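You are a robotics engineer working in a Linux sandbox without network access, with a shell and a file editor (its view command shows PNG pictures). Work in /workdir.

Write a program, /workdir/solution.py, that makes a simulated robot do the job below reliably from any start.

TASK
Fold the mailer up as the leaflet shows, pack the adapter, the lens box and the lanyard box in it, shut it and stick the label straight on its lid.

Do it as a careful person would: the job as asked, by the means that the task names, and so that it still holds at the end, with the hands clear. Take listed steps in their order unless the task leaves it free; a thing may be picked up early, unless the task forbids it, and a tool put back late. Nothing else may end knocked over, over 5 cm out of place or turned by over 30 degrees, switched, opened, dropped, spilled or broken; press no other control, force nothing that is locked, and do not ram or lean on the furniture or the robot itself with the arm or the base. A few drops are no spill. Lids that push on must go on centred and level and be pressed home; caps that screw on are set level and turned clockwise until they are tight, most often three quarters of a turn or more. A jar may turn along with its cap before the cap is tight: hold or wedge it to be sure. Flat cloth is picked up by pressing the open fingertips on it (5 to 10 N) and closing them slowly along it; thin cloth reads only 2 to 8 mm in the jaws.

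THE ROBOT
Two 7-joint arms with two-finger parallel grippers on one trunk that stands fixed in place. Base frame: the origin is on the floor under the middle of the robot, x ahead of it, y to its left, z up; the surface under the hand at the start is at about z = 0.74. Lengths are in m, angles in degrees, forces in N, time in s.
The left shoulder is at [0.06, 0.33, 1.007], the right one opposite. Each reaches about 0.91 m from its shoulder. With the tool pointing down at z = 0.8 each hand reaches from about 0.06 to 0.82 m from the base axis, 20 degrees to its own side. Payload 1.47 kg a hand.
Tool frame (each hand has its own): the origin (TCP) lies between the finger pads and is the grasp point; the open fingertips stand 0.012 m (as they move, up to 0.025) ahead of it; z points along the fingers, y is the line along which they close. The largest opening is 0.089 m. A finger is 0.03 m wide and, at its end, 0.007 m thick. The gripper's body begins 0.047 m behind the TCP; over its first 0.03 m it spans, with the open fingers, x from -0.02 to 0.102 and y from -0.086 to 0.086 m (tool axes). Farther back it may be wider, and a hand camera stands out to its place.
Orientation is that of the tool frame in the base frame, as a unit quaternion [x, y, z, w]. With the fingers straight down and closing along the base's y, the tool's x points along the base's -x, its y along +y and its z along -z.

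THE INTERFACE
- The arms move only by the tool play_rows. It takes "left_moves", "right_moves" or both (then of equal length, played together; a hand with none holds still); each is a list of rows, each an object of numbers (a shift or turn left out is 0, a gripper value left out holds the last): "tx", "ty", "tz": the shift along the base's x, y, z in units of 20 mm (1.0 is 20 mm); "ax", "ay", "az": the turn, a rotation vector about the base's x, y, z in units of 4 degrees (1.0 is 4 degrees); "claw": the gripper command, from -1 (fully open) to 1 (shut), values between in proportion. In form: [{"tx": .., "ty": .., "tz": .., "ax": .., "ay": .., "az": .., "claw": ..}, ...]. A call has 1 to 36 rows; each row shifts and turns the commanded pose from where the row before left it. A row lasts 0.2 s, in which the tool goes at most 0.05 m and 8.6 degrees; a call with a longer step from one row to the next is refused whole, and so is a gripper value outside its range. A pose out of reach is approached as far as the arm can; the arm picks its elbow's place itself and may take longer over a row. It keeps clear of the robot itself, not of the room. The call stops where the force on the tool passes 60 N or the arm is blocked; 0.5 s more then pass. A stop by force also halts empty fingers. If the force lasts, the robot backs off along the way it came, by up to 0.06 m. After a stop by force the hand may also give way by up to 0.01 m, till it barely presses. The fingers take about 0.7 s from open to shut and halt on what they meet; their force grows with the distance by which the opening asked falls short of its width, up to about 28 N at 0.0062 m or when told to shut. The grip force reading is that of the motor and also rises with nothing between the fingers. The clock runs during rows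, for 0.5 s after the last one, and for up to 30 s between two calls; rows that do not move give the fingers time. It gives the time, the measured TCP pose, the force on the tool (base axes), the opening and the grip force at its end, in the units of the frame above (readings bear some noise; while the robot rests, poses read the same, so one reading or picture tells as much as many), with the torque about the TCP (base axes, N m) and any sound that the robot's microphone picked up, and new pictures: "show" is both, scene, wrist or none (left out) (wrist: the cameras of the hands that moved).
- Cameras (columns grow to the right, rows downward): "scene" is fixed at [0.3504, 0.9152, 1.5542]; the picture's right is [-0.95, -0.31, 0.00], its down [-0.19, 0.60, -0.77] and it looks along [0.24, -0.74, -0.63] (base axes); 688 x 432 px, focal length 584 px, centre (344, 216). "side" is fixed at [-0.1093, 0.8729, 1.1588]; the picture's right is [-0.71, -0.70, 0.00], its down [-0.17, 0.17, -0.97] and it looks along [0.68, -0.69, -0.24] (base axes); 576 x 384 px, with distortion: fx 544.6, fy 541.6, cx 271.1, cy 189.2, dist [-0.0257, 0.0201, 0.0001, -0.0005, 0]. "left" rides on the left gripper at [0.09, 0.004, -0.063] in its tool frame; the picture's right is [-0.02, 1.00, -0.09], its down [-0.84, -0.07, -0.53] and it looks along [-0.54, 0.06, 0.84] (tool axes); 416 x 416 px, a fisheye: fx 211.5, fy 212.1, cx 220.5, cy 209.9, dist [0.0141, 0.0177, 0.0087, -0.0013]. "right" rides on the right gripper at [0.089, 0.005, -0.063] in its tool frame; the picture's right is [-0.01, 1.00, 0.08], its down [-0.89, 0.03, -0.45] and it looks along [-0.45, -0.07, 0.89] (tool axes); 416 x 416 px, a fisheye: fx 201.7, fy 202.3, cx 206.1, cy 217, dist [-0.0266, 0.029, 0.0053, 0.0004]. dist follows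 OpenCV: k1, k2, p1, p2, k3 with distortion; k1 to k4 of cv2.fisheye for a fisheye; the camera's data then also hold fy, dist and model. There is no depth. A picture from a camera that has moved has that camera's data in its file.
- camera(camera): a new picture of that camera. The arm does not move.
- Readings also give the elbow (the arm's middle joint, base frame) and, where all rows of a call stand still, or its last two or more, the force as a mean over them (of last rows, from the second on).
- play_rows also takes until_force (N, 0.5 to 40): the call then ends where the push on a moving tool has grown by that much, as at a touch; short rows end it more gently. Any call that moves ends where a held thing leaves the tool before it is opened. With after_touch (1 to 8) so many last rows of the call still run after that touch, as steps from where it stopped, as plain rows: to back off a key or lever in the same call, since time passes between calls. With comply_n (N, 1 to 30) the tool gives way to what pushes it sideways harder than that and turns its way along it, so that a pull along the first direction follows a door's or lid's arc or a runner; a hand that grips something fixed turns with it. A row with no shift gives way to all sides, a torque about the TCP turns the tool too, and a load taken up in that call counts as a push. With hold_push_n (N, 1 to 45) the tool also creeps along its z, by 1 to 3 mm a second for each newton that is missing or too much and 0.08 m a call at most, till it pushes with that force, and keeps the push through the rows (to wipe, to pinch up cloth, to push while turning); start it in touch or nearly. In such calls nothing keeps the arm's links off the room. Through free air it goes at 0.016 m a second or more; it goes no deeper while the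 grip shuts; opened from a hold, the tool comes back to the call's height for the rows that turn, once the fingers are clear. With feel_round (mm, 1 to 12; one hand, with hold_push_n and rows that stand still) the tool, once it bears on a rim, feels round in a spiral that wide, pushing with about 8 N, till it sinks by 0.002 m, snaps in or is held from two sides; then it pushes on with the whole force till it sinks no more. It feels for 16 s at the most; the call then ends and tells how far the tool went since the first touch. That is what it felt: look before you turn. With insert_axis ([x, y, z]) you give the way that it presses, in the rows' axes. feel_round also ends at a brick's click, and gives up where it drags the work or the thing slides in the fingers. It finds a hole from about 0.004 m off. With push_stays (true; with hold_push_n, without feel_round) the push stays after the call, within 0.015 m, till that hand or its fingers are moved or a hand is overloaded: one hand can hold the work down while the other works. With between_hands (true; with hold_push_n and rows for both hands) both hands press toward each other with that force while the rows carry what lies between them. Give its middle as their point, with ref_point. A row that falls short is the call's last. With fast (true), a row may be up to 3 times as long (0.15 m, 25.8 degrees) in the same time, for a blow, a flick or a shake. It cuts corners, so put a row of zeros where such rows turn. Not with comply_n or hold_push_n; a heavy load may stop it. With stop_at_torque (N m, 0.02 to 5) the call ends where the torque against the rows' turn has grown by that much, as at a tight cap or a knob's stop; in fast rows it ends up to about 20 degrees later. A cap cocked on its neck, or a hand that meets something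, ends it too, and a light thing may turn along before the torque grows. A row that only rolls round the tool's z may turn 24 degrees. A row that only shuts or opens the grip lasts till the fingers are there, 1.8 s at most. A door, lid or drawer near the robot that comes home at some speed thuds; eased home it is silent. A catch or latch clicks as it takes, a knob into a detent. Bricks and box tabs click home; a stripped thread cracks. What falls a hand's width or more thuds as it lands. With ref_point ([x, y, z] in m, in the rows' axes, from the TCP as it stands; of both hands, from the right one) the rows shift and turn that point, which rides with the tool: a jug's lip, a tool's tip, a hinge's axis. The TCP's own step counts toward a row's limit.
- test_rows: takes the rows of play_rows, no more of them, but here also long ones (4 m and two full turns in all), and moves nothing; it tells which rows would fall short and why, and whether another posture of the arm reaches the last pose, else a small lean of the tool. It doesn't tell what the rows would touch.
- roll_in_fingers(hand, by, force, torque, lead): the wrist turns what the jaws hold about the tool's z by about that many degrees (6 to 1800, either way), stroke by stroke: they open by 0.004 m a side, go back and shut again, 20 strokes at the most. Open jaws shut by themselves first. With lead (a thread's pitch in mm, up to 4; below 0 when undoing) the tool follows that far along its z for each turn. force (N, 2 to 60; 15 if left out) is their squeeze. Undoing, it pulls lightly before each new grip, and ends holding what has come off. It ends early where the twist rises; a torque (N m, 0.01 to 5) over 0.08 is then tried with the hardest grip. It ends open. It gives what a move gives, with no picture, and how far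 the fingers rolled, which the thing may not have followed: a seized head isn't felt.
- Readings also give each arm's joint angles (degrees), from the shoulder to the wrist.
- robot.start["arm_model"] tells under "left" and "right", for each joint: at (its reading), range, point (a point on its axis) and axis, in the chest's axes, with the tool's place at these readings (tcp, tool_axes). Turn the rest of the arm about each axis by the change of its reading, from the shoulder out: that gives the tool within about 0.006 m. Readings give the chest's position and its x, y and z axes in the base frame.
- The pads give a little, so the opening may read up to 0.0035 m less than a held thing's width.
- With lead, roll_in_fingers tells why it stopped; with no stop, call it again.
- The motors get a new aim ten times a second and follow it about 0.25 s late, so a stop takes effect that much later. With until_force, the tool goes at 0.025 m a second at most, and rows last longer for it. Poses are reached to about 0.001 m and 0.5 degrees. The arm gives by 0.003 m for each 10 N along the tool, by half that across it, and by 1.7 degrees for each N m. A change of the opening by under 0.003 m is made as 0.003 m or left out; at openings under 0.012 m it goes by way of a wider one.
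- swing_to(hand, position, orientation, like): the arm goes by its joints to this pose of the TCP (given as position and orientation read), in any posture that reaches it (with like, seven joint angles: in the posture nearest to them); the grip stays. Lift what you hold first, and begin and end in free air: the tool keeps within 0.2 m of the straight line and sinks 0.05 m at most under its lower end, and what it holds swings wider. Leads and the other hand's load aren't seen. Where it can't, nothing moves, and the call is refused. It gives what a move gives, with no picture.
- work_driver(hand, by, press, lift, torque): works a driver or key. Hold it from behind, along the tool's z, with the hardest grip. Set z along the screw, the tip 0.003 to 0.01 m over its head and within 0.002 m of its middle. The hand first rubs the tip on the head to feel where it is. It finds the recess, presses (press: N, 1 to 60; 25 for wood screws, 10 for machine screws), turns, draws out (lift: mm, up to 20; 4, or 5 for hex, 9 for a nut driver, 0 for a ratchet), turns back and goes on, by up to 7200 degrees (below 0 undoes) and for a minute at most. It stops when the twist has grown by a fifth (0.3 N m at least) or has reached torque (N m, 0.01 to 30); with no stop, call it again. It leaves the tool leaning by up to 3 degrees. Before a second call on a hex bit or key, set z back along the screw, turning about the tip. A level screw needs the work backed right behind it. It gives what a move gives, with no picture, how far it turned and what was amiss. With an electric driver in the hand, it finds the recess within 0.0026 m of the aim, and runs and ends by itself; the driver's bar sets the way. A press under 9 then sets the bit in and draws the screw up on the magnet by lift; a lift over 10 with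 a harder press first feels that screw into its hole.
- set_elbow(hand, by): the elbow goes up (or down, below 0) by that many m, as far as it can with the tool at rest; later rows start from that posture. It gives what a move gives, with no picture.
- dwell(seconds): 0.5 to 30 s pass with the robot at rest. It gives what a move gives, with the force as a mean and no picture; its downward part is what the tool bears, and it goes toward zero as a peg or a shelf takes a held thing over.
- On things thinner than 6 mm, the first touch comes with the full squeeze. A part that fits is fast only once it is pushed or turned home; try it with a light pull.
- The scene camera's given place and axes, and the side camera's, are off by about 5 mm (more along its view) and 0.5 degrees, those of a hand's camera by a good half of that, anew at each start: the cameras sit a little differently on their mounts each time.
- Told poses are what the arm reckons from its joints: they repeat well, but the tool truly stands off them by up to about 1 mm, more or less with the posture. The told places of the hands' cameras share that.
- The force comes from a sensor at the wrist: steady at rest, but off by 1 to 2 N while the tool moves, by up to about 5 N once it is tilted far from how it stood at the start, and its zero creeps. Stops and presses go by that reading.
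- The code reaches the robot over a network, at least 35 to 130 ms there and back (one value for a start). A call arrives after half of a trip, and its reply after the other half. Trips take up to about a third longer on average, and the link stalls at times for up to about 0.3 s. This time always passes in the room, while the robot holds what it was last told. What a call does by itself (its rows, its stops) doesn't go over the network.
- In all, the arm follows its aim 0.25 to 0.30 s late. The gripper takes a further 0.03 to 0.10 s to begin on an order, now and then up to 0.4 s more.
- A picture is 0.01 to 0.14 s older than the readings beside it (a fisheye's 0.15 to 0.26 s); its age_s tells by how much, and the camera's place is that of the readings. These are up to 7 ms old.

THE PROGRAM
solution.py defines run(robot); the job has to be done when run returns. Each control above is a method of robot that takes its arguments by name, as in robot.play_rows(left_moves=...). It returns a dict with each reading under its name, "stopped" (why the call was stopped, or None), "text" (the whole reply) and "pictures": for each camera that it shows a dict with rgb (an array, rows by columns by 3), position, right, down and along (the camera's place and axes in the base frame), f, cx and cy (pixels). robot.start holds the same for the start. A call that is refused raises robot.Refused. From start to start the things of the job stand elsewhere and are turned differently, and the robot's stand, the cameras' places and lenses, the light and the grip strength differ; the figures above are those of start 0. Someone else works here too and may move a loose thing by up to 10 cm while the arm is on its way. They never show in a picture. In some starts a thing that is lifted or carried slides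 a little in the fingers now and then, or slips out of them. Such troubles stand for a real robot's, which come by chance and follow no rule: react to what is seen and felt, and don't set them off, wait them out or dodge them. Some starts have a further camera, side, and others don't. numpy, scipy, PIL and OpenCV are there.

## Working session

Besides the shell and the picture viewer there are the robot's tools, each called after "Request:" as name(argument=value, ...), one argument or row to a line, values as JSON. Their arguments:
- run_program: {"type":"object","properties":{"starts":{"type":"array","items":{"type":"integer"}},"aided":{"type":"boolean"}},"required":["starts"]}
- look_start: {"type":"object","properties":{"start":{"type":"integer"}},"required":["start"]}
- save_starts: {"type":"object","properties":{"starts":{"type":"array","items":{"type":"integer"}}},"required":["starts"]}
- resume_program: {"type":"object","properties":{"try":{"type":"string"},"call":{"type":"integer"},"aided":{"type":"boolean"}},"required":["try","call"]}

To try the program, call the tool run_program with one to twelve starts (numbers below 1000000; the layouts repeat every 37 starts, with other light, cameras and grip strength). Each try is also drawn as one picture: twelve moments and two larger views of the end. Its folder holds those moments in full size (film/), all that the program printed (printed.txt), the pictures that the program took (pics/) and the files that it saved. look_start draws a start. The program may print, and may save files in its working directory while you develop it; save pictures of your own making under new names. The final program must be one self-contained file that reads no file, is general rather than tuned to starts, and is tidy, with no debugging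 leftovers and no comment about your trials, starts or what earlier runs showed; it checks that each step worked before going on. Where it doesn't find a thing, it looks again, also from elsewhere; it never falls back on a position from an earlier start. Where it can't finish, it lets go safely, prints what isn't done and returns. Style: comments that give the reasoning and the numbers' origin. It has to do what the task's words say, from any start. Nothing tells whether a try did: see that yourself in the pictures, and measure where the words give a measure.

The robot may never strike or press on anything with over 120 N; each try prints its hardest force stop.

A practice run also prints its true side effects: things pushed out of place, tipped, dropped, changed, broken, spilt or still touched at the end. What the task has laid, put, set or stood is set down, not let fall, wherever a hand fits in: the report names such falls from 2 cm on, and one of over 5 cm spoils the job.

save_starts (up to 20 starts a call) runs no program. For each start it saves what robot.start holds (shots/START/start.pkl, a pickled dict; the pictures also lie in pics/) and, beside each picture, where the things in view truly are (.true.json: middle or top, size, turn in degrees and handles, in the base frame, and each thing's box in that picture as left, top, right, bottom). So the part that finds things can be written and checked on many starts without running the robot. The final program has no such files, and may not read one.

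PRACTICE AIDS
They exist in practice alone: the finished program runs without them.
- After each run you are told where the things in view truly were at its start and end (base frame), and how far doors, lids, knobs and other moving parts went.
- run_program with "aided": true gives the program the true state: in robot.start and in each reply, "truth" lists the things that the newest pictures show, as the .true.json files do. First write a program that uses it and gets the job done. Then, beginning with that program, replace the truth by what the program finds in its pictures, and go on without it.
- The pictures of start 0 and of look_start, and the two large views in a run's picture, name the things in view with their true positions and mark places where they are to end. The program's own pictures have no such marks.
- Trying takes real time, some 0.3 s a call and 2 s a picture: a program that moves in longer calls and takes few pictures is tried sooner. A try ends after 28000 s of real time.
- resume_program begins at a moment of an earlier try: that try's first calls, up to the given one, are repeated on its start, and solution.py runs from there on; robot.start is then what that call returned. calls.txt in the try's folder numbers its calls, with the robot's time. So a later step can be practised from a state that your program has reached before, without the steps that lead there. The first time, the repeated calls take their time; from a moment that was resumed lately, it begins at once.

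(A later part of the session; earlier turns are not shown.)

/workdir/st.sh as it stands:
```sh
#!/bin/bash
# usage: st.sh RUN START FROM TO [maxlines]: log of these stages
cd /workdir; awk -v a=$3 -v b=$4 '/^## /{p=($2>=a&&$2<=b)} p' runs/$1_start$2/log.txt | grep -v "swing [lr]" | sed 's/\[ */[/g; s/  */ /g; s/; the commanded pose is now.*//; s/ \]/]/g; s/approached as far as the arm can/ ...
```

```bash
cd /workdir; sed -n 292,432p src/f_job.py
```

```text
        return np.linalg.norm(self.frame.point(BASE) - self.place.point(BASE), axis=1).max() > allowed

    def face(self, side, *creases):
        """One hand looks at its side of the mailer while the other stands by.
        A mailer that has strayed is brought back by its front wall, or as a blank."""
        for _ in range(3):
            self.travel(-side, self.aside(-side))
            self.station(side)
            view = self.locate(side, "front", "back", "lid", *creases)
            if not self.strayed():
                return view
            if self.mailer["front"] < UPRIGHT:
                self.park(-1)
                self.park(1)
                self.place_blank()
            else:
                self.shift_box(-side, self.hold(-side))
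        raise Trouble("the mailer does not stay in its place")

    def shift_box(self, side, grip):
        self.mailer.update(values_of(self.place))
        self.go(side, [grip._replace(position=grip.position + 2 * UP), self.rim_grip(side, lift=2, rows=8)],
                [Way(), self.at(-side, (200, 0, 125), aim(180, 30), rows=8)], carrying=True)
        self.release(side, self.rim_grip(side))

    def roomy_side(self):
        """The hand with more room between its shoulder and the front wall."""
        return 1 if self.place.point((0, -250, 0))[1] > 0 else -1

    def raise_front(self):
        """One hand lifts its side of the blank, so that the other can take
        the front wall by its faces and turn it up against the table."""
        def astride(angle, opening=0.0, back=0.0, **details):
            tool = aim(180, 0, max(angle, 48) - 90)
            rim = folded({"front": angle}, "front", -30, -HALF_V - WALL, -CARD / 2)
            return self.at(side, rim + (26 - back) * tool[:, 2], tool, opening, pad=FORWARD, **details)

        def lifted(way, degrees=20):
            return self.tipped(side, way, degrees, HALF_U)

        side = self.roomy_side()
        self.face(side)
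        if self.mailer["front"] > RAISED:
            return
        jaws = self.pinch_blank(-side, -side, 90 - 90 * side)
        self.go(-side, [lifted(jaws(degrees / 2), degrees) for degrees in arc(0, 20, 5)], carrying=True)
        self.travel(side, lifted(astride(0, 64, 70)))
        self.go(side, [lifted(astride(0, 64, rows=5)), PAUSE]
                + [lifted(astride(angle, 64 - 1.2 * angle)) for angle in arc(0, 48, 8)] + [lifted(astride(48))])
        self.go(side, [lifted(astride(48), degrees) for degrees in arc(20, 0, 2.5)],
                [lifted(jaws(degrees / 2 + 1), degrees) for degrees in arc(20, 0, 2.5)]); self.note('down', side)
        self.go(-side, [jaws(1, OPEN), jaws(12, OPEN, rows=2), jaws(100, OPEN),
                        self.at(-side, (225, 0, 130), aim(180, 30), OPEN)])
        self.go(side, [astride(angle) for angle in arc(48, 100, 8)] + [stay(1.6)]
                + [astride(angle) for angle in arc(100, 56, 8)]
                + [Way(opening=30), astride(56, 30, 70)._replace(opening=None)])
        self.mailer["front"] = 52.0
        self.locate(-side, "front")
        check(self.mailer["front"] > RAISED, "the front wall has not come up")

    def crease_front(self):
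        """The ears stop the wall at about 145 degrees, which leaves it at 83."""
        def against(angle, lean, radius, **details):
            return self.on_face(side, {"front": angle}, "front", 35, -HALF_V - radius, aim(90, 0, -lean), **details)

        side = self.roomy_side()
        self.face(side)
        hold, ready = self.pressing(-side, 45, 25, vec(0, -4, -35), 20), self.at(side, (35, -115, 70), aim(90, 0, -40))
        self.travel(-side, self.at(-side, (90, 25, 100), aim(0, 20)))
        self.travel(side, ready)
        self.go(side, [self.at(side, (35, -104, 22), aim(90, 0, -40))], [self.at(-side, (45, 25, 70), aim(0, 20))] + hold)
        self.go(side, [against(angle, 40, 44) for angle in arc(36, 110, 14)]
                + [against(125, 32, 47), against(138, 25, 50),
                   against(142, 25, 50, push=vec(0, 9, -30), rows=3), stay(4)]); self.note('pressed', side)
        self.go(side, [against(138, 25, 50, rows=2), against(110, 30, 50), against(80, 35, 50), ready])
        self.go(-side, hold[1::-1] + [self.at(-side, (60, 0, 90), aim(0, 15)), self.aside(-side)])
        self.mailer["front"] = 82.0
        self.station(side)
        self.locate(side, "front")
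        check(self.mailer["front"] > UPRIGHT, "the front wall does not stay up")

    def rim_grip(self, side, opening=0.0, lift=0.0, **details):
        """The jaws astride the front wall, above what is packed."""
        u, z, lean = (30, 38, 2) if self.packed else (45, 25, 15)
        return self.at(side, (u, -HALF_V - 0.5, z + lift), aim(0, lean, -1), opening, **details)

    def hold(self, side):
        """Takes the front wall and bears down on it. Returns the grip."""
        self.go(side, [self.at(side, (60, -60, 105), aim(0, 10), 32), self.rim_grip(side, 32, 55),
                       self.rim_grip(side, 32, rows=3), self.rim_grip(side), self.rim_grip(side, push=7 * DOWN)])
        return self.rim_grip(side)

    def release(self, side, grip, opening=32, back=60):
        self.go(side, [grip._replace(rows=2), Way(opening=opening), Way(grip.position - back * grip.tool[:, 2])])

    def aside(self, side):
        """Where a hand waits to hold the front wall."""
        return self.at(side, (190, -70, 130), aim(0, 10), 32)

    def crank(self, angle, radius=162, u=55, lean=(53, -3), camera=180, **details):
        """The left fingertips behind the back wall, lid and tuck, which turn as one."""
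        return self.on_face(-1, {"back": angle}, "back", u, HALF_V + radius, aim(camera, *lean), **details)

    def raise_back(self):
        """Tipping the blank lifts its left side, so that a finger gets under the tuck.
        It stays there afterwards, or the lid's weight might rock the blank back."""
        grip, hold = self.hold(1), self.pressing(1, 45, -16, 30 * DOWN)
        tool = aim(115, 53, -7)  # the hand's narrow side passes the wing
        self.go(1, [self.tipped(1, grip._replace(rows=5), 17)],
                [self.at(-1, (190, 160, 130), aim(140, 40)), self.at(-1, (150, 225, 100), tool)])
        self.go(-1, [self.at(-1, (u, 230, z), tool, rows=2) for u, z in ((110, 52), (78, 26), (58, 17))]); self.note('under', -1)
        # The finger levels out as it takes the weight, or the tuck would slide off it.
        self.go(1, [grip._replace(rows=6)], [self.at(-1, (44, 224, 42), aim(120, 72, -7), rows=6)])
        self.release(1, grip)
        self.go(1, [self.at(1, (45, -12, 75), aim(0, 12), rows=3)] + hold); self.note('held', -1)
        self.go(-1, [self.crank(30, 172, 48, (64, -5), 140), self.crank(42, 164, 52, (56, -4), 165)]
                + [self.crank(angle) for angle in arc(45, 95)] + [stay(3)]); self.note('up', -1)
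        self.go(-1, [self.crank(angle) for angle in arc(95, 32, 14)])
        self.go(1, hold[1::-1] + [self.at(1, (150, -5, 50), aim(0, 12))])
        self.mailer["back"] = 42.0
        self.station(1)
        self.locate(1, "back", "lid")
        check(self.mailer["back"] > 28, "the back wall has not come up")

    def fold_back(self):
        """The lid swings over the base, so the right hand holds the blank by its
        side wall. The last push wedges the blank forward: it is made near to that
        hand, whose jaws are open so that the blank can't turn under them."""
        crank = self.crank
        self.face(-1)
        if self.mailer["back"] < 30:
            self.raise_back()
        else:
            self.go(-1, [crank(self.mailer["back"] - 12, u=u) for u in (185, 55)])
        hold = self.pressing(1, 190, 0, vec(0, 5, -35), 12, 62)
        self.travel(1, self.at(1, (190, 0, 100), aim(0, 12), 62), 120)
        self.go(1, hold); self.note('held', -1)
        self.go(-1, [crank(angle) for angle in arc(self.mailer["back"] - 12, 95)]
                + [crank(110, 160, 50, (50, 8)), crank(122, 150, 45, (42, 12)), crank(129, 95, 15, (28, 14)),
                   crank(132, 70, -25, (25, 12)), crank(136, 50, -45, (27, 7)),
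                   crank(142, 50, -45, (27, 7), push=vec(0, -9, -30), rows=3), stay(4)]); self.note('pressed', -1)
```

```bash
cd /workdir; cat src/g_pack.py
```

```text
# ---------------------------------------------------------------- packing

PACK_LEAN = -12  # leaning toward its camera keeps the hand off the upright lid
PACK_V = 3.0  # the tuck needs the room along the front wall
SLACK = 4.5  # by which the jaws open to let go between neighbours
HIGH_GRIP = 17.5  # a finger is twice as thick from 9 mm up; that part has to stay above the lens box
WALL_ROOM = 57.0  # farther out, the outer finger's link would meet the side wall

# The jaws across a frame's u, leaned so far, with their tips so high over it and so wide.
Grip = namedtuple("Grip", "frame lean height width")


class Packing(Bench):
    """The left hand lays the three things side by side across the mailer."""

    def on_tray(self, points):
        return np.all(np.abs(frame_of(self.tray).local(points)[..., :2]) < size_of(self.tray)[:2] / 2)

    def find_item(self, name, views):
        """It lies on its broad face or, if it has fallen and looks too narrow, on its side."""
        width, length, height = ITEMS[name]
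        for size in ((width, length, height), (height, length, width)):
            values, views = self.find(name, self.lookouts(-1, views), name, block_shape,
                                      sized(self.table + TRAY_FLOOR, size), ITEM_SPREADS, 15)
            values["z"] = self.table + TRAY_FLOOR * self.on_tray(frame_of(values).origin)
            values = fit_edges(views, name, block_shape, values, ITEM_SPREADS, values).values
            if values["width"] > 0.8 * width:
                break
        return values

    def over_item(self, frame, lean, height, back=0.0, opening=0.0, **details):
        """The jaws across a frame's u, with their tips so high, and drawn back so far."""
        tool = aim(-90, 0, lean)
        return self.at(-1, height * UP - back * tool[:, 2], tool, opening, frame, **details)

    def choose_grip(self, item):
        """The frame and lean of the grip that the box needs or, where that is out of
        reach, of one that leans far toward the shoulder; and the measure that it spans."""
        arm, wing = self.hands.arms["left"], self.frame.point((-105, 30, 0))
        for lean, quarter in ((PACK_LEAN, 0), (25, 0), (25, 90), (45, 0), (45, 90), (60, 0), (60, 90)):
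            options = []
            for half in (0, 180):
                frame = Frame(frame_of(item).origin, item["yaw"] + quarter + half)
                postures = [arm.posture(*self.over_item(frame, lean, height)[:2]) for height in (10, 105)]
                if all(miss < 1 and abs(joints[6]) < 172 for joints, miss in postures):
                    camera_on_wing = np.linalg.norm(frame.point((0, -95, 0)) - wing) < 75
                    options.append((camera_on_wing, abs(postures[0][0][6]), half, frame))
            if options:
                return min(options)[-1], lean, "length" if quarter else "width"
        raise Trouble("it lies out of reach")

    def approach(self, name):
        """Comes down over a thing, looking again from just above it. Returns the grip for it."""
        self.park(-1)
        item = self.find_item(name, [self.look(-1)])
        for _ in range(4):
            frame, lean, span = self.choose_grip(item)
            self.travel(-1, self.over_item(frame, lean, 15, 70, item[span] + 11), 125)
            seen, item = item, self.find_item(name, [self.look(-1)])
            turned = wrap(item["yaw"] - seen["yaw"], 180)
            if np.linalg.norm(frame_of(item).origin - frame.origin) < 12 and abs(turned) < 12:
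                frame = Frame(frame_of(item).origin, frame.yaw + turned)
                corner = 3 if self.on_tray(frame.point(SQUARE * (item[span] + 38, 42, 0))) else 7  # to clear its rim
                height = HIGH_GRIP if len(self.packed) == 2 else item["height"] - 17
                self.widths[name] = item["width"]
                return Grip(frame, lean, max(height, corner + FINGER[0] * abs(sin(lean))), item[span])
        raise Trouble(f"the {name} keeps moving")

    def pick(self, name, grip, spare=11):
        """A weak carton dents from 9 N and cracks at 13 N, or under a fast
        closing. It is squeezed with some 3 N for each mm asked beyond its width."""
        jaws, wide = partial(self.over_item, *grip[:3]), grip.width + spare
        self.go(-1, [jaws(45, wide)])
        check(not self.go(-1, [jaws(0, wide)], until_force=6), f"the fingers met something beside the {name}")
        for opening in np.arange(grip.width - 4.3, 10, -3.1):  # the jaws make no step under 3 mm
            self.go(-1, [jaws(0, grip.width)._replace(opening=each) for each in arc(wide, opening, 4)])
            wide = opening
            if self.hands.squeeze("left") > 3:
                break
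        self.grip = grip._replace(width=self.hands.opening("left") + 0.5); self.note(f'gripped {name} seen {grip.width:.1f} g{self.hands.squeeze("left")}', -1)
        check(self.holding(), f"the {name} is not in the jaws")
        self.carried[-1] = jaws(0, grip.width)
        self.go(-1, [self.shifted(-1, 45 * UP, rows=3)], carrying=True)

    def holding(self):
        """Empty jaws that stand part open read under 0.5 N."""
        return self.hands.squeeze("left") > 1.2

    def set_down(self, frame):
        """Lowers the thing to touch. If that comes early, it sits askew in the
        jaws or something is in the way, and it is put back to be taken anew."""
        _, lean, height, width = self.grip
        jaws = partial(self.over_item, frame, lean)
        self.go(-1, [jaws(z, 0, width)._replace(opening=None) for z in (height + 14, height - 2)],
                until_force=4, carrying=True); self.note('set', -1)
        if frame.local(self.hands.fingertips("left"))[2] > height + 16:
            self.put_back(-1)
            raise Trouble("it met something on the way down")
        del self.carried[-1]
        self.go(-1, [Way(self.hands.position("left")), Way(opening=width + SLACK), PAUSE])
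        self.go(-1, [jaws(height + 25, 0, width + SLACK, rows=3), jaws(height + 25, 65, width + SLACK)])

    def fetch_nearer(self):
        """Sets a far thing down on the clearest table in easy reach."""
        frame, lean, height, width = self.grip
        spot = Frame(self.plan.free_spot(self.frame), self.facing(-1, frame.origin)[0].yaw + 180)
        self.travel(-1, self.over_item(spot, lean, height + 50, 0, width)._replace(opening=None), 0, carrying=True)
        self.set_down(spot)

    def slot(self, u, v=PACK_V):
        return Frame(self.frame.point((u, v, CARD)), self.mailer["yaw"])

    def over_box(self, u, height=102, v=-10, opening=None):
        """The left hand above the mailer's walls and in front of its lid."""
        way = self.over_item(self.slot(u, v), PACK_LEAN, height, 0, 40 if opening is None else opening)
        return way._replace(opening=opening)

    def watch_box(self):
        """The right hand looks into the mailer, unless it holds it and does so already."""
        if self.hands.fingertips("right")[2] > self.table + BOX_TOP + 20:
            self.travel(1, self.at(1, (190, 0, 135), aim(180, 45)))
        return self.locate(1, "front", "back", "lid")

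    def in_box(self, name):
        """A thing's place (u, v) if it lies in the mailer, else None. In that
        shade only its top shows its colour, and a wall may hide half of it."""
        view, (width, length, height) = self.watch_box(), ITEMS[name]
        spots = np.array(list(product(range(-80, 81), range(-44, 45), [CARD + height])))
        seen = spots[sample(view.mask(name), view.project(self.frame.point(spots))) > 0.5]
        print("in box", len(seen) / width / length, seen.mean(axis=0) if len(seen) else 0)
        return tuple(seen.mean(axis=0)[:2]) if len(seen) > width * length / 4 else None

    def take(self, name):
        """Picks a thing up wherever it lies; after a slip, that may be in the mailer."""
        self.carried.clear()
        fallen = self.grip and self.in_box(name)
        if fallen:
            room = WALL_ROOM - self.widths[name] / 2 - 2
            u = np.clip(fallen[0], -room, room)
            self.travel(-1, self.over_box(-210, v=-40), 120)
            self.go(-1, [self.over_box(-130, v=-20), self.over_box(u)])
            self.pick(name, Grip(self.slot(u, fallen[1]), PACK_LEAN, self.grip.height, self.widths[name]), 14)
            self.go(-1, [self.over_box(u)], carrying=True)
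            return
        self.pick(name, self.approach(name))
        if self.grip.lean != PACK_LEAN:
            self.fetch_nearer()
            self.pick(name, self.approach(name))

    def pack(self, name):
        """The first two go to the right and the left end, the last between them."""
        if not (self.carried and self.holding() and self.grip.lean == PACK_LEAN):
            if self.carried and self.holding():
                self.put_back(-1)
            self.take(name)
        width = self.grip.width
        u = (WALL_ROOM - width / 2, width / 2 - WALL_ROOM, self.gap_middle())[len(self.packed)]
        self.travel(-1, self.over_box(-210, v=-40), 120, carrying=True)
        self.watch_box()
        check(self.holding(), f"the {name} has slipped out")
        self.go(-1, [self.over_box(-130, v=-20), self.over_box(u), self.over_box(u, 85, -5)], stride=30, carrying=True); self.note('over', -1)
        self.set_down(self.slot(u))
        self.leave_box(u)
        check(self.in_box(name), f"the {name} is not in the mailer")
        self.packed[name], self.grip = width, None

    def leave_box(self, u):
        self.go(-1, [self.over_box(u), self.over_box(-130, v=-20), self.over_box(-210, v=-40)])

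    def gap_middle(self):
        right, left = [*self.packed.values(), 0, 0][:2]
        return (left - right) / 2

    def make_room(self, name):
        """Opening the jaws between the first two pushes them nearer to the walls
        than a hand could set them, so that the last fits with a finger on each
        side. They go no farther, since the lid's wings come down along the walls.
        From here on the right hand keeps the mailer from sliding."""
        def jaws(opening, height=HIGH_GRIP - 2.3):  # tilted, so that one finger reaches the low lanyard box
            return self.at(-1, height * UP, aim(-90, -5, PACK_LEAN), opening, self.slot(u))

        self.approach(name)
        u, wide = self.gap_middle(), self.widths[name] + 1 + SLACK  # its round edges make it look 1 mm narrower
        self.travel(-1, self.over_box(-210, v=-40, opening=0), 120)
        self.watch_box()
        on_wall = partial(self.at, 1, tool=aim(180, 55), corner=DOWN)
        self.go(1, [on_wall((89, 0, BOX_TOP + 25)), on_wall((89, 0, BOX_TOP + 6), rows=3),
                    on_wall((89, 0, BOX_TOP), push=10 * DOWN, rows=5), PAUSE]); self.note('held', 1)
        self.watch_box()
        self.go(-1, [self.over_box(-130, v=-20), self.over_box(u, opening=0), jaws(0, 48)])
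        check(not self.go(-1, [jaws(0)], until_force=5), "there is no gap in the mailer")
        self.go(-1, [jaws(opening) for opening in arc(14, wide, 6)] + [PAUSE, jaws(wide - 6), jaws(wide - 6, 40)]); self.note('spread', -1)
        self.leave_box(u)


# ---------------------------------------------------------------- the label

# The label's front 20 mm stand out over the feeder's edge, and it bends there.
# Held by that tab at a steep pitch, the rest of it can lie flat on the lid.
TAB_CORNER = vec(35, -10, 0)  # in the label's frame: on that line, near the right end
TAB = 20.0
LAYING_PITCH = 40  # steeper, the wrist would be straight; flatter, the hand would meet the lid
HANGING = LAYING_PITCH + 5  # the label droops a little


class Labelling(Bench):
    """The right hand brings the label and the left one presses it on."""

    def find_label(self):
        """From in front of the feeder, the white label has the dark all round it."""
        for _ in range(3):
            label = frame_of(self.feeder)
            self.travel(1, self.at(1, (65, -50, 135), aim(180, 10, -10), OPEN, label))
            self.feeder, _ = self.find("label", self.lookouts(1, [self.look(1)]), "dark", feeder_shape,
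                                       self.feeder, FEEDER_SPREADS, 50)
            if np.linalg.norm(frame_of(self.feeder).origin - label.origin) < 15:
                break
        return Frame(frame_of(self.feeder).point(LABEL_HEIGHT * UP), self.feeder["yaw"])

    def at_tab(self, frame, root, pitch, turned=np.eye(3), back=0.0, opening=0.0, **details):
        """The lower pad under the raised tab, 4 mm short of its root."""
        tool = turned @ aim(180, 0, pitch - 90)
        return self.at(1, root - (4 + back) * tool[:, 2], tool, opening, frame, pad=FORWARD, **details)

    def peel_label(self):
        """The lower finger raises the tab half way from below before the jaws
        shut, since a push on its edge would buckle it. Pulled by its middle,
        the label clings harder than the feeder weighs; by a corner it peels off."""
        def unease(pitch):
            """The wrist should not be straight, nor a joint near its stop."""
            joints, miss = self.hands.arms["right"].posture(*self.at_tab(label, TAB_CORNER, pitch)[:2])
            return 10 * miss + lack(abs(joints[5]), 30) + lack(180 - np.abs(joints), 25).sum() - pitch / 100

        def jaws(v=0.0, z=0.0, roll=0.0, **details):
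            return self.at_tab(label, TAB_CORNER + (0, v, z), pitch, turn((0, -1, 0), roll), **details)

        label = self.find_label()
        pitch = min(range(25, 66, 10), key=unease)
        print("pitch", pitch)
        v, z = -TAB * sin(pitch / 2) * vec(sin(pitch), cos(pitch))
        below = z - (TAB * (sin(pitch) - sin(pitch / 2)) + 4) / cos(pitch)  # the pad passes 4 mm from the edge
        wide = (4 - below) / cos(pitch)  # the upper finger stays above the label
        self.travel(1, jaws(v, below, back=70, opening=wide), 150)
        self.go(1, [jaws(v, below, opening=wide, rows=6), PAUSE]); self.note('under', 1)
        idle = self.hands.force("right")
        self.go(1, [jaws(v, z, opening=wide, rows=4), jaws(-1, opening=wide / 2, rows=4), jaws(rows=5), PAUSE]); self.note('pinched', 1)
        for lift in (3, 6, 9, 12):
            self.go(1, [jaws(0, lift, lift / 3, rows=3), PAUSE])
            check(np.linalg.norm(self.hands.force("right") - idle) < 12, "the label does not peel off")
        self.carried[1] = jaws(FEEDER_MIDDLE[1], 3); self.note('lifted', 1)
        self.go(1, [jaws(15, 35), jaws(15, 75)], stride=12)

    def see_label(self, middle, tilt, spreads):
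        """By how much the label is turned and shifted from a place in the
        mailer's frame, or None if it doesn't hide the lid there."""
        view = self.look(-1)
        expected = {**self.mailer, **dict(zip(("u", "v", "height"), middle)), "turn": 0.0, "tilt": tilt}
        seen = fit([view], "card", labelled_shape, expected, {**spreads, "u": 6, "v": 6, "turn": 6}).values
        hidden = view.draw(mailer_shape(seen, view))[1] - view.draw(labelled_shape(seen, view))[1]
        print("label", seen["u"] - middle[0], seen["v"] - middle[1], seen["turn"], cv2.mean(1 - view.mask("card"), hidden & view.known)[0])
        if cv2.mean(1 - view.mask("card"), hidden & view.known)[0] < 0.7:
            return None
        return seen["turn"], vec(seen["u"], seen["v"], seen["height"]) - middle

    def watch_lid(self):
        self.travel(-1, self.at(-1, (75, 55, 135), aim(165, 25, 3)))

    def dab(self, u, v):
        """Waypoints on which the left fingertips press a point of the label."""
        def above(z, **details):
            return self.at(-1, (-LABEL_U - u, v, BOX_TOP + z), aim(180, 25, 8), corner=DOWN, **details)

        return [above(15), above(1, rows=3), above(-1, push=10 * DOWN, rows=2), stay(1), above(15, rows=2)]

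    def lay_label(self):
        """Holds the label over the lid and lines it up by what the other hand
        sees. Its far edge comes down first and the rest is lowered round that
        edge; the other hand presses it on before the jaws let go."""
        def root(slope, lift=0.0):
            length = LABEL_SIZE[1] / 2 - TAB_CORNER[1]
            return vec(LABEL_U, LABEL_SIZE[1] / 2 - length * cos(slope), BOX_TOP + length * sin(slope) + lift)

        def jaws(slope, lift=0.0, **details):
            turned = turn(tilt @ UP, -askew)
            corner = root(slope, lift) + turned @ (TAB_CORNER * (1, 0, 0) - off)
            return self.at_tab(self.frame, corner, LAYING_PITCH, turned, **details)

        if not self.carried:
            self.peel_label()
        tilt, askew, off = turn((-1, 0, 0), HANGING), 0.0, np.zeros(3)
        self.watch_lid()
        self.locate(-1)
        self.travel(1, jaws(HANGING, 30), 170)
        for _ in range(3):
            self.go(1, [jaws(HANGING, 12, rows=3)]); self.note('over', -1)
            seen = self.see_label(root(HANGING, 12) - tilt @ (TAB_CORNER * (0, 1, 0)), tilt, {})
            if seen is None:
                self.carried.clear()
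                raise Trouble("the label is not in the jaws")
            if abs(seen[0]) < 2 and np.linalg.norm(seen[1]) < 5:  # the pinch is surer than that
                break
            askew, off = askew + seen[0], off + seen[1]
        self.go(1, [jaws(slope) for slope in arc(HANGING + 14, 0, 8)] + [jaws(0, push=3 * DOWN), PAUSE]); self.note('laid', -1)
        *down, up = self.dab(5, 12)
        self.go(-1, down); self.note('tacked', -1)
        self.carried.clear()
        # The glue holds the lower pad too. It gets time to take on the lid, and the pad slides off slowly.
        self.go(1, [jaws(0, 1, opening=12, rows=2), stay(2.4), jaws(0, 1, back=14, opening=12, rows=14),
                    jaws(0, 1, back=35, opening=12, rows=4), jaws(0, 40, back=80, opening=12)]); self.note('off', -1)
        self.go(-1, [up])

    def press_label(self):
        """The last dab is on the lid's front edge, which these presses may have eased."""
        self.park(1)
        self.travel(-1, self.dab(-10, 10)[0], 100)
        self.go(-1, [way for spot in ((0, 10), (26, 18), (24, -18), (-24, -18), (-LABEL_U, -38)) for way in self.dab(*spot)])
        self.watch_lid(); self.note('end', -1)
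        seen = self.see_label(vec(LABEL_U, 0, BOX_TOP), np.eye(3), MAILER_SPREADS)
        check(seen, "the label is not on the lid")
        check(abs(seen[0]) < 5, "the label is askew")


# ---------------------------------------------------------------- the job

TRIES = 3


class Job(Folding, Packing, Labelling):
    def steps(self):
        """In the leaflet's order."""
        return [("find the things", self.survey),
                ("lay the blank ready", self.place_blank),
                ("raise the front wall", self.raise_front),
                ("crease the front wall", self.crease_front),
                ("fold the back wall", self.fold_back),
                ("fold the left side", partial(self.fold_side, -1)),
                ("fold the right side", partial(self.fold_side, 1)),
                ("pack the lens box", partial(self.pack, "lens box")),
                ("pack the lanyard box", partial(self.pack, "lanyard box")),
                ("make room for the adapter", partial(self.make_room, "adapter")),
                ("pack the adapter", partial(self.pack, "adapter")),
                ("fold the right wing", partial(self.fold_wing, 1)),
                ("fold the left wing", partial(self.fold_wing, -1)),
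                ("crease the tuck", self.crease_tuck),
                ("shut the lid", self.shut_lid),
                ("lay the label on the lid", self.lay_label),
                ("press the label on straight", self.press_label)]

    def attempt(self, name, step, tries=TRIES):
        """Each step begins by looking, so it can be tried again from wherever it failed."""
        for _ in range(tries):
            try:
                step()
                return True
            except (Trouble, self.robot.Refused) as trouble:
                print(f"Trying to {name}: {trouble}.")
                self.let_go()
        return False


def run(robot):
    job = Job(robot)
    steps = job.steps()
    while steps and job.attempt(*steps[0]):
        steps.pop(0)
    for side in list(job.carried):
        job.attempt("put back what is in hand", partial(job.put_back, side), 1)
    for side in HAND:
        job.attempt("take a hand clear", partial(job.park, side))
    print("Not done: " + "; ".join(name for name, _ in steps) if steps else "The mailer is packed, shut and labelled.")
```

```bash
cd /workdir; cat src/b_arm.py; cat dev/dbg.py; cat dev/armstart.py | cut -c1-200 | head -20
```

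```text
# ---------------------------------------------------------------- the arms

OPEN = 88.8  # the jaws' largest opening
WRIST = 270.0  # from the fingertips back to the wrist
FINGER = vec(15, 6.5)  # half a fingertip's width, and its thickness
# N m per radian at each joint, from pressing the hands on a table and
# comparing the commanded with the measured pose.
JOINT_STIFFNESS = vec(900, 1250, 900, 850, 850, 700, 700)
TOOL_GIVE = vec(0.15, 0.15, 0.3)  # mm per N along the tool's axes (data sheet)

# A commanded TCP pose, the jaws' opening and the least number of rows to it.
Way = namedtuple("Way", "position tool opening rows", defaults=(None, None, None, 1))
PAUSE = Way(rows=2)  # two still rows make the force reading a mean
SHORT = re.compile(r"out of reach.*?short by ([\d.]+) m and ([\d.]+) degrees")


def finger_length(opening):
    """How far the fingertips stand ahead of the TCP: 12 mm when open; they
    swing on 55 mm links that then stand 35.5 mm out and 42 mm ahead."""
    return 12.0 - 42.0 + np.sqrt(55.0**2 - (35.5 - (OPEN - opening) / 2) ** 2)


class Arm:
    """Kinematics of one arm, from the model that the robot gives."""

    def __init__(self, start, hand):
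        model = start["arm_model"][hand]
        chest = np.array(start["chest position"])
        self.zero = np.array(model["at"])
        self.limits = np.array(model["range"]).T + [[3], [-3]]
        self.limits[0, 3] = 35.0  # the elbow is stretched at about 23 degrees; keep some bend
        self.limits[:, 6] = -720, 720  # the last joint is wrapped into its range afterwards
        self.points = 1000 * (np.array(model["point"]) + chest)
        self.axes = unit(model["axis"])
        self.tcp = 1000 * (np.array(model["tcp"]) + chest)
        self.tool = Rotation.from_matrix(np.array(model["tool_axes"]).T).as_matrix()
        self.shoulder = self.points[0]

    def forward(self, joints):
        """TCP, tool orientation, and a point on and the axis of each joint."""
        rotation, shift, points, axes = np.eye(3), np.zeros(3), [], []
        for point, axis, angle in zip(self.points, self.axes, joints - self.zero):
            points.append(rotation @ point + shift)
            axes.append(rotation @ axis)
            step = turn(axis, angle)
            shift = shift + rotation @ (point - step @ point)
            rotation = rotation @ step
        return rotation @ self.tcp + shift, rotation @ self.tool, np.array(points), np.array(axes)

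    def solve(self, position, tool, joints, tidy=False):
        """Joint angles for a pose, near the given ones, and the miss in mm.
        With `tidy`, the spare freedom keeps the elbow up and the last joint
        off its stops."""
        joints = np.array(joints, float)
        for count in range(45):
            tcp, now, points, axes = self.forward(joints)
            error = np.r_[position - tcp, 300 * np.radians(turn_between(now, tool))]
            tidying = tidy and count < 25
            if np.linalg.norm(error) < 0.1 and not tidying:
                break
            jacobian = np.vstack([np.cross(axes, tcp - points).T, 300 * axes.T])
            for _ in range(2):  # the second time without joints that press on a stop
                inverse = jacobian.T @ np.linalg.inv(jacobian @ jacobian.T + 100 * np.eye(6))
                step = np.degrees(inverse @ error)
                jacobian[:, joints == np.where(step < 0, *self.limits)] = 0
            if tidying:
                wish = np.zeros(7)
                wish[2] = -0.3 * joints[2]
                wish[6] = np.clip(joints[6], -150, 150) - joints[6]
                step += wish - inverse @ jacobian @ wish
            joints = np.clip(joints + step * min(1.0, 20 / (np.abs(step).max() + 1e-9)), *self.limits)
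        return joints, np.linalg.norm(error)

    def posture(self, position, tool):
        """The elbow-up joint angles for a pose, and the miss in mm."""
        wrist = position - 250 * tool[:, 2] - self.shoulder
        seed = vec(heading(*wrist[:2]) * self.axes[0, 2], 20, 0, 95, 0, 65, 0)
        now = self.forward(seed)
        seed[6] = turn_between(now[1], tool) @ now[3][6]
        joints, _ = self.solve(position, tool, seed)
        joints[6] = wrap(joints[6])
        return self.solve(position, tool, joints, tidy=True)

    def give(self, joints, force):
        """How far the TCP yields to a force on the tool."""
        tcp, tool, points, axes = self.forward(joints)
        jacobian = np.cross(axes, tcp - points).T
        in_joints = jacobian @ (jacobian.T @ force / JOINT_STIFFNESS) / 1000
        return in_joints + tool @ (tool.T @ force * TOOL_GIVE)


class Hands:
    """Moves the hands through waypoints. Rows are steps from the commanded
    pose, which differs from the measured one under load, so it is tracked."""

    def __init__(self, robot):
        self.robot, self.reply = robot, robot.start
        self.arms = {hand: Arm(robot.start, hand) for hand in HANDS}
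        self.command = {hand: Way(self.position(hand), self.tool(hand), self.opening(hand))
                        for hand in HANDS}
        self.clicks = 0

    def call(self, control, **arguments):
        self.reply = control(**arguments)
        self.clicks += "click" in self.reply["text"]

    def position(self, hand):
        return 1000 * np.array(self.reply[hand + "_position"])

    def tool(self, hand):
        return Rotation.from_quat(self.reply[hand + "_orientation"]).as_matrix()

    def opening(self, hand):
        return 1000 * self.reply[hand + "_gripper_width"]

    def force(self, hand):
        return np.array(self.reply[hand + "_ft_force"])

    def squeeze(self, hand):
        return self.reply[hand + "_grasp_force"]

    def joints(self, hand):
        return np.array(self.reply[hand + "_joint angles"])

    def fingertips(self, hand):
        return self.position(hand) + self.tool(hand)[:, 2] * finger_length(self.opening(hand))

    def balls(self, looking):
        """Middles and radii of balls that cover what a hand's camera sees of the arms."""
        balls = []
        for hand in HANDS:
            tip, (_, across, along) = self.fingertips(hand), self.tool(hand).T
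            for (back, out, radius), sign in product(((8, 3, 21), (24, 6, 21), (42, 8, 23), (66, 14, 28)), (-1, 1)):
                balls.append((tip - back * along + sign * (self.opening(hand) / 2 + out) * across, radius))
            balls += [(tip - 112 * along + out * across, 50) for out in (-45, -15, 15, 45)]
            if hand != looking:
                wrist, elbow = tip - WRIST * along, 1000 * np.array(self.reply[hand + "_elbow"])
                balls += [(tip - 100 * along + out * self.tool(hand)[:, 0], 28) for out in (60, 95)]
                balls += [(place, 60) for place in np.linspace(tip - 150 * along, wrist, 4)]
                balls += [(place, 70) for place in np.linspace(wrist, elbow, 7)]
        return balls

    def way(self, hand, frame, tip, tool, opening=0.0, pad=None, corner=None, push=None, rows=1):
        """The waypoint that puts the middle between the fingertips at `tip`.
        With `pad`, a direction, it is the pad's end of the finger on that side,
        and with `corner` the fingertips' foremost corner in that direction."""
        offset = vec(0, 0, finger_length(opening))
        if pad is not None:
            offset[1] = np.sign(pad @ tool[:, 1]) * opening / 2
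        if corner is not None:
            offset[:2] = np.clip(10 * (corner @ tool[:, :2]), -1, 1) * (FINGER + (0, opening / 2))
        tool = frame.orient(tool)
        way = Way(frame.point(tip) - tool @ (offset * (1, frame.side, 1)), tool, opening, rows)
        return way if push is None else self.pushing(hand, way, frame.axes @ push)

    def pushing(self, hand, way, force):
        """The waypoint moved as far into the work as makes that force."""
        joints, _ = self.arms[hand].solve(way.position, way.tool, self.joints(hand))
        return way._replace(position=way.position + self.arms[hand].give(joints, force))

    def _steps(self, hand, ways, stride):
        """One waypoint a row; a row may turn 8.6 degrees at the most. Going down
        is slow, so that the force stop acts in time if something is in the way."""
        last, steps = self.command[hand], []
        for way in ways:
            way = Way(*(old if new is None else new for old, new in zip(last, way)))
            shift, rotvec = way.position - last.position, turn_between(last.tool, way.tool)
            rows = int(np.ceil(max(way.rows, np.linalg.norm(shift) / stride, -shift[2] / 16,
                                   np.linalg.norm(rotvec) / 8.4) - 1e-6))
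            for part in np.arange(1, rows + 1) / rows:
                steps.append(Way(last.position + part * shift, from_rotvec(part * rotvec) @ last.tool,
                                 last.opening + part * (way.opening - last.opening)))
            last = way
        return steps

    @staticmethod
    def _row(last, way):
        values = np.r_[(way.position - last.position) / 20, turn_between(last.tool, way.tool) / 4]
        row = dict(zip(("tx", "ty", "tz", "ax", "ay", "az"), values.tolist()))
        if abs(way.opening - last.opening) > 1e-6:
            row["claw"] = float(np.clip(1 - 2 * way.opening / OPEN, -1, 1))
        return row

    def move(self, paths, stride=40.0, carrying=False, **options):
        """Plays {hand: waypoints}. Returns why it was stopped, or None.

        The robot stops when something leaves its fingers. A flap that they
        only brush counts too, so the move goes on unless `carrying`. It also
        goes on after a row that is only just out of reach, a few times."""
        for _ in range(16):
            if not any(paths.values()):
                return None
            steps = {hand: self._steps(hand, paths.get(hand, []), stride) for hand in HANDS}
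            count = min(36, max(map(len, steps.values())))  # a call takes 36 rows
            parts = {hand: [self.command[hand]] + steps[hand][:count] for hand in HANDS}
            parts = {hand: part + part[-1:] * (count + 1 - len(part)) for hand, part in parts.items()}
            rows = {hand + "_moves": [self._row(*pair) for pair in zip(parts[hand], parts[hand][1:])]
                    for hand in HANDS if steps[hand]}
            self.call(self.robot.play_rows, **rows, **options)
            stopped, short = self.reply["stopped"], SHORT.search(self.reply["text"])
            told = re.search(r"row (\d+)", stopped or (short[0] if short else ""))
            row = int(told[1]) if told else count
            for hand, part in parts.items():
                self.command[hand] = part[row]
                if stopped or f"{hand} hand out of reach" in self.reply["text"]:
                    self._after_stop(hand, stopped or "", part[row - bool(stopped)], part[row])
            if stopped and (carrying or "left the tool" not in stopped):
                return stopped
            if short and (float(short[1]) > 0.015 or float(short[2]) > 12):
                return short[0]
            paths = {hand: [parts[hand][row]] * bool(stopped) + steps[hand][row:] for hand in HANDS}
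        return "the way stays out of reach"

    def _after_stop(self, hand, stopped, before, after):
        """Follows what the robot says it has done with the commanded pose."""
        if "row's line" in stopped:
            along = after.position - before.position
            part = (self.position(hand) - before.position) @ along / (along @ along + 1e-9)
            self.command[hand] = after._replace(position=before.position + part * along)
        else:
            self.command[hand] = Way(self.position(hand), self.tool(hand), before.opening)

    def swing(self, hand, way):
        """Goes by the joints, through free air, to a pose in a tidy posture."""
        like, _ = self.arms[hand].posture(way.position, way.tool)
        if np.abs(like - self.joints(hand)).max() < 20:
            return
        try:
            self.call(self.robot.swing_to, hand=hand, position=(way.position / 1000).tolist(),
                      orientation=Rotation.from_matrix(way.tool).as_quat().tolist(), like=like.tolist())
        except self.robot.Refused:
            return
        if self.reply["stopped"]:
            for each in HANDS:
                self._after_stop(each, self.reply["stopped"], self.command[each], None)
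        else:
            self.command[hand] = way._replace(opening=self.command[hand].opening)

    def travel(self, hand, way, height, carrying=False):
        """Goes up to a height, straight across and down to a pose.

        A swing may dip by 80 mm, so the way across is made of rows. They turn
        the tool as evenly turning joints would, which keeps the wrist off its
        stops; a swing on the spot then sets the elbow right."""
        arm, now = self.arms[hand], self.command[hand]
        if (np.linalg.norm(way.position - now.position) < 30
                and np.abs(arm.posture(way.position, way.tool)[0] - self.joints(hand)).max() < 25):
            return self.move({hand: [way]}, carrying=carrying)
        first, last = (place + UP * max(0, height - place[2]) for place in (now.position, way.position))
        joints, (goal, _) = self.joints(hand), arm.posture(last, way.tool)
        count = int(max(np.abs(goal - joints).max() / 24, np.linalg.norm(last - first) / 120)) + 1
        across = [Way(first + part * (last - first), arm.forward(joints + part * (goal - joints))[1])
                  for part in np.arange(1, count) / count]
        stopped = self.move({hand: [Way(first), *across, way._replace(position=last)]}, carrying=carrying)
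        if stopped and "out of reach" not in stopped:
            return stopped
        self.swing(hand, Way(last, way.tool))
        if np.allclose(self.command[hand].position, way.position):
            return None
        return self.move({hand: [way._replace(position=last), way]}, carrying=carrying)



# ---- dev only
import contextlib, builtins, time, pickle, traceback
np.set_printoptions(precision=1,suppress=True,linewidth=250,legacy='1.25')
def print(*a):
    def f(x):
        if isinstance(x,float): return round(x,2)
        if isinstance(x,(list,tuple)): return [f(y) for y in x]
        return x
    with open('log.txt','a') as o: builtins.print(*map(f,a),file=o)
def myname(n): return n[7:].replace('wall top','top').replace(' wall','').replace(' flap','').replace('lid wing','wing')
def short(n): return {'front':'F','back':'B','lid':'lid','tuck':'tuck'}.get(n) or ''.join(w[0] for w in n.split()).upper()
class Spy:
    def __init__(s,robot):
        s.r=robot; s.start=dict(robot.start); s.start.setdefault('arm_model',ARM_START['arm_model']); s.Refused=robot.Refused
        s.n=0; s.T={}; s.take(robot.start); s.last=s.start; s.J=[]
        if 'left_position' not in s.start: s.start.update(s.dwell(seconds=0.5))
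    def take(s,r):
        if r.get('truth'): s.fresh=set()
        for t in r.get('truth') or []: s.T[t['name']]=t; s.fresh.add(t['name'])
    def __getattr__(s,name):
        def f(**kw):
            try: r=getattr(s.r,name)(**kw)
            except s.Refused as e: print(f'  [{s.n}] REFUSED',name,str(e)[:120]); raise
            s.n+=1; s.take(r); assert s.n<900
            if name=='swing_to': print(f'  [{s.n}] swing',kw['hand'],np.int32(s.last[kw['hand']+'_joint angles']),np.int32(r[kw['hand']+'_joint angles']))
            if 'clock' in r: s.last=r; s.J.append(np.r_[r['left_joint angles'],r['right_joint angles']])
            if name=='camera': s.pic=r['pictures']
            if r.get('stopped') and 'as much as was asked' not in r['stopped']: print(f'  [{s.n}] STOP',r['stopped'][:130])
            ex=[l for l in r['text'].split('\n') if not l.startswith(('left_','right_','left joints','right joints','chest','clock','stop','taken','head pan'))]
            if ex: print(f'  [{s.n}] {name}:',str(ex)[:300])
            return r
        return f
    def angles(s): return {myname(n):t['now'] for n,t in s.T.items() if 'now' in t and n.startswith('mailer') and n in s.fresh}
    def frame(s):
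        m=s.T['mailer']; o=1000*np.array(m['centre'])
        if not 'z0' in s.__dict__: s.z0=np.mean([1000*m['foot_top_z'][0],o[2]-1.4,1000*m['foot_top_z'][1]-2.8])
        o[2]=s.z0; return Frame(o,m['yaw'])
class Dev(Job):
    shots=[]
    def aided(s): return 'mailer' in s.robot.T
    def things(s):
        S=s.robot; F=S.frame(); out=[]
        for n in (*ITEMS,'label'):
            if n in S.fresh and (7<=s.stage<=10 if n!='label' else s.stage>=15):
                t=S.T[n]; p=F.local(1000*np.array(t['centre']))
                if abs(p[0])<100 or n=='label': out.append(f"{n[:3]}{np.int32(np.round(p))}y{wrap(t['yaw']-F.yaw,180):.0f}t{t['tilt']}")
        return ' '.join(out)
    def state(s):
        S=s.robot; F=S.frame(); d=F.local(s.frame.origin)
        return (f"d{np.r_[d[:2],wrap(s.frame.yaw-F.yaw)]} t{S.T['mailer']['tilt']} "
            +' '.join(f"{short(n)}={a:.0f}"+(f"({s.mailer[n]:.0f})" if n in s.free else '') for n,a in sorted(S.angles().items()) if abs(a-s.mailer.get(n,0))>(7 if n[-3:] in('top','ner') else 4) and not(n[-3:]=='ear' and -25<a<0 and s.stage>3) or n in s.free)+''.join(f' {short(n)}({s.mailer[n]:.0f})' for n in s.free if n not in S.angles())+' '+s.things())
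    def note(s,label,side):
        S=s.robot; out=[]; s.free=()
        if s.aided() and NOTES: S.camera(camera=HAND[side])
        F=S.frame() if s.aided() else s.frame
        for h in HANDS:
            f=s.hands.force(h)
            if h==HAND[side] or np.linalg.norm(f)>4: out+=[h[0].upper(),np.int32(np.round(F.local(s.hands.fingertips(h)))),f'w{s.hands.opening(h):.1f}',np.int32(np.round(f@F.axes))]
        print(' ',S.n,label,*out,s.state() if s.aided() and NOTES else '')
    def look(s,side):
        v=super().look(side); S=s.robot; h=HAND[side]
        s.shots.append(dict(n=S.n,stage=s.stage,hand=h,picture=S.pic[h],reply={k:x for k,x in s.hands.reply.items() if k not in('pictures','truth')},mount=s.mounts[h],prior=dict(s.mailer),T=dict(S.T),free=s.free))
        return v
    def locate(s,side,*creases,**k):
        s.free=creases; b=s.frame; v=super().locate(side,*creases,**k)
        g=v.edges('card',mailer_shape(s.mailer,v),2)[3]
        print(' ',s.robot.n,'loc',HAND[side][0],f'm{np.mean(np.abs(g)<1.5):.2f}/{len(g)} mv',np.int32(np.round(np.r_[b.local(s.frame.origin)[:2],s.frame.yaw-b.yaw])),s.state() if s.aided() else ' '.join(f'{short(n)}({s.mailer[n]:.0f})' for n in creases))
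        return v
    def touch_blank(s,side):
        z=super().touch_blank(side); print('  touch',z,'seen',s.table,'true',s.robot.frame().origin[2] if s.aided() else 0); return z
NOTES=True; FIRST=0; LAST=99; LOAD=None; EXTRA=None; PATCH=None
def hang(J):
    J.park(-1)
    t=lambda s,u,z,**k:J.at(s,(u,32,z),aim(180,50),corner=INWARD,**k)
    for s in(-1,1): J.travel(s,t(s,140,110))
    J.locate(-1)
    P=lambda s:[t(s,115,45),t(s,96,40,rows=3),t(s,94,40,push=9*INWARD,rows=3),t(s,94,100,push=9*INWARD,rows=8),t(s,94,100,push=9*INWARD)._replace(tool=turn(J.frame.axes[:,0],40)@t(s,94,100).tool),stay(3)]
    J.go(1,P(1),P(-1)); J.note('hang',-1); J.note('hang',1)
def run(robot):
    S=Spy(robot); J=Dev(S); J.free=(); t0=time.time()
    if LOAD:
        d=pickle.load(open(LOAD,'rb')); S.T=d.pop('T'); S.z0=d.pop('z0'); S.n=d.pop('n'); S.fresh=set(); c=d.pop('command'); J.hands.command=J.hands.command if PATCH else {h:Way(*w) for h,w in c.items()}
        if 'plan' in d: P=Floorplan.__new__(Floorplan); P.__dict__.update(d['plan']); d['plan']=P
        if d.get('place'): d['place']=frame_of(d['place'])
        J.__dict__.update(d)
        if PATCH: PATCH(J)
    try:
        for J.stage,(name,step) in list(enumerate(J.steps()))[FIRST:LAST+1]:
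            print(f'## {J.stage} {name} call {S.n} t={S.last["clock"]:.0f}'); S.J=[]
            for attempt in range(3):
                try: step(); break
                except (Trouble,robot.Refused) as e:
                    print('TROUBLE',repr(e)[:200]); J.note('fail',-1); J.note('fail',1); J.let_go()
                    if attempt==2: raise
            if S.J:
                A=np.abs(np.array(S.J)); lim=[f"{'LR'[k]}J{j+1}={A[:,7*k+j].max():.0f}" for k in (0,1) for j,m in ((3,160),(6,168)) if A[:,7*k+j].max()>m]+[f"{'LR'[k]}J4min={A[:,7*k+3].min():.0f}" for k in (0,1) if A[:,7*k+3].min()<50]
                if lim: print('  limits',*lim)
            if J.stage in(1,6): print('  pose',J.frame.origin,J.frame.yaw)
            d={k:v for k,v in J.__dict__.items() if k not in('robot','hands')}
            if d.get('plan'): d['plan']=d['plan'].__dict__
            if d.get('place'): d['place']=values_of(d['place'])
            with contextlib.suppress(Exception): pickle.dump(dict(d,T=S.T,z0=S.__dict__.get('z0',740),n=S.n,command={h:tuple(w) for h,w in J.hands.command.items()}),open(f'state{J.stage+1}.pkl','wb'))
        if EXTRA: EXTRA(J)
        print('DONE',S.last['clock'],time.time()-t0)
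    except Exception as e:
        print('FAILED',repr(e)[:200] if isinstance(e,Trouble) else traceback.format_exc()[-900:])
        for h in HANDS: S.camera(camera=h)
        if J.aided() and 'x' in J.mailer: J.note('fail',-1)
    finally: pickle.dump(J.shots,open('shots.pkl','wb'))
ARM_START={'arm_model': {'left': {'at': [-38.01, -15.47, -11.89, 122.51, -3.23, 72.74, 131.5], 'range': [[-175.0, 175.0], [-116.0, 118.0], [-175.0, 175.0], [-3.0, 181.0], [-175.0, 175.0], [-95.0, 178.
ARM_START['chest position']=[-0.0001, -0.0002, 1.0069]
```

```bash
cd /workdir; cat src/c_model.py; ./st.sh 089 49 4 4 40
```

```text
# ---------------------------------------------------------------- the mailer

CARD = 2.8       # thickness of the board
HALF_U = 93.3    # from the middle of the base to the side walls' creases
HALF_V = 46.5    # from the middle of the base to the long walls' creases
WALL = 58.0      # height of a wall, crease to crease
LID = 90.0       # from the lid's hinge to the tuck flap's crease

Panel = namedtuple("Panel", "parent pivot axis outline")


def die_cut():
    """The blank's panels as measured on rectified pictures of it. u points to
    the right and v toward the lid; parents come before their children."""

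    def whole(half):
        return half + [(-u, v) for u, v in reversed(half)]

    panels = {
        "base": (None, (0, 0), (1, 0), whole([(HALF_U, -HALF_V), (HALF_U, HALF_V)])),
        "front": ("base", (0, -HALF_V), (-1, 0),
                  whole([(4, -94), (9, -98), (11, -104.5), (90, -104.5), (90, -HALF_V)])),
        "back": ("base", (0, HALF_V), (1, 0), whole([(90, HALF_V), (90, 104.5)])),
        "lid": ("back", (0, 104.5), (1, 0), whole([(82.3, 104.5), (82.3, 194.5)])),
        "tuck": ("lid", (0, 194.5), (1, 0),
                 whole([(76.5, 194.5), (76.5, 227), (74.5, 236), (69, 242.5), (60, 245)])),
    }
    ear = [(90, 50), (128, 50), (132, 54), (132, 88), (106, 102.3), (90, 102.3)]
    wing = [(82.3, 107.5), (95, 111), (108, 120), (120, 133), (131, 149), (131, 171), (82.3, 188)]
    for side, name in HAND.items():
        for part, parent, crease, outline in (
                ("front ear", "front", 90, [(u, -v) for u, v in ear]),
                ("back ear", "back", 90, ear),
                ("wing", "lid", 82.3, wing),
                ("outer", "base", HALF_U, [(HALF_U, -48), (151.3, -48), (151.3, 48), (HALF_U, 48)]),
                ("top", name + " outer", 151.3,
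                 [(151.3, -43.7), (158.1, -43.7), (158.1, 43.7), (151.3, 43.7)]),
                ("inner", name + " top", 158.1,
                 [(158.1, -43.7), (214, -40.7), (214, 40.7), (158.1, 43.7)])):
            panels[f"{name} {part}"] = (parent, (side * crease, 0), (0, -side),
                                        [(side * u, v) for u, v in outline])
    return {name: Panel(parent, vec(*pivot, CARD / 2), vec(*axis, 0),
                        np.array([(u, v, CARD / 2) for u, v in outline]))
            for name, (parent, pivot, axis, outline) in panels.items()}


PANELS = die_cut()


def panel_poses(angles):
    """Rotation and shift of each panel when the creases stand at `angles`."""
    poses = {}
    for name, panel in PANELS.items():
        rotation, shift = poses[panel.parent] if panel.parent else (np.eye(3), np.zeros(3))
        fold = turn(panel.axis, angles.get(name, 0.0))
        poses[name] = (rotation @ fold, shift + rotation @ (panel.pivot - fold @ panel.pivot))
    return poses


def folded(angles, name, u, v, above=0.0):
    """Where the flat blank's point (u, v) of a panel is after folding; `above`
    counts from the board's middle toward the face that lay upward."""
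    rotation, shift = panel_poses(angles)[name]
    return rotation @ vec(u, v, CARD / 2 + above) + shift


BOX_TOP = WALL + CARD
LABEL_U = 15.0  # the leaflet shows the label this far right of the lid's middle
LABEL_SIZE = vec(80, 60, 0)
LABEL_HEIGHT = 75.5
# The feeder, in the frame of the label that lies on it, with v toward the feeder.
FEEDER_SIZE = vec(119, 109, 74)
FEEDER_MIDDLE = vec(0, 57, 0)
# Usual width, length and height; the true ones are fitted.
ITEMS = {"lens box": (40, 58, 22.5), "lanyard box": (35.5, 61.5, 18), "adapter": (40, 52, 27)}
TRAY_SIZE = (126, 290, 10)
TRAY_FLOOR = 4.0
## 4 fold the back wall call 100 t=194
 106 loc l m0.88/289 mv [0 0 0] d[-0.2 -0.3 0.4] t0 F(84) B(-1) lid(2) 
 110 under L [-64 230 17] w0.0 [0 1 -1] d[-6.1 1.3 0.4] t17 F=90 RBE=5 RO=12 
 114 held L [-44 223 42] w0.0 [-1 2 -3] R [24 -15 6] w0.0 [0 2 29] d[-3.2 0. -0.6] t0 B=14 lid=10 
 116 up L [-52 47 170] w0.0 [-3 5 -1] R [25 -15 6] w0.0 [1 -4 30] d[-1.6 3.9 -2.6] t0 B=91 lid=6 
 122 loc r m0.71/215 mv [2 -5 3] d[0.1 -1.2 0.6] t0 B=46(45) lid=1(1) 
 126 held L [-56 196 75] w0.0 [0 1 -1] R [174 -2 6] w67.6 [0 -5 33] d[0.1 -1.2 0.6] t0 
 129 pressed L [59 9 30] w0.0 [-1 6 18] R [174 -2 6] w67.6 [0 -5 33] d[0.1 -1.2 0.6] t0 B=153 F=75 RBE=-44 RW=-6 
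 [131] STOP stopped in row 5 (right hand): the held thing left the tool
 147 loc l m0.63/358 mv [-1 -9 0] d[-0.9 -10.6 0.5] t0 RW=-6 B(73) lid(14) 
TROUBLE Trouble('the back wall does not stay up')
 148 fail L [-200 -4 125] w0.0 [0 0 0] d[-0.9 -10.6 0.5] t0 RW=-6 
 149 fail R [191 -70 130] w32.0 [0 0 -1] d[-0.9 -10.6 0.5] t0 RW=-6 
 163 loc l m0.68/211 mv [0 11 0] d[-1.2 0.5 0.2] t0 RW=-6 F(72) B(86) lid(-0) 
 168 held L [-66 99 146] w0.0 [0 1 -1] R [174 0 5] w66.4 [-1 -5 30] d[-1.2 0.5 0.2] t0 RW=-6 
 171 pressed L [57 7 26] w0.0 [1 5 13] R [174 0 5] w66.4 [0 -5 30] d[-1.2 0.5 0.2] t0 B=158 F=68 lid=-7 RBE=-63 RW=-6 
 [173] STOP stopped in row 4 (right hand): the held thing left the tool
 193 loc l m0.68/606 mv [0 0 0] d[-1.1 0.2 0.2] t0 LBE=-29 RW=-6 B(83) lid(-0) 
```

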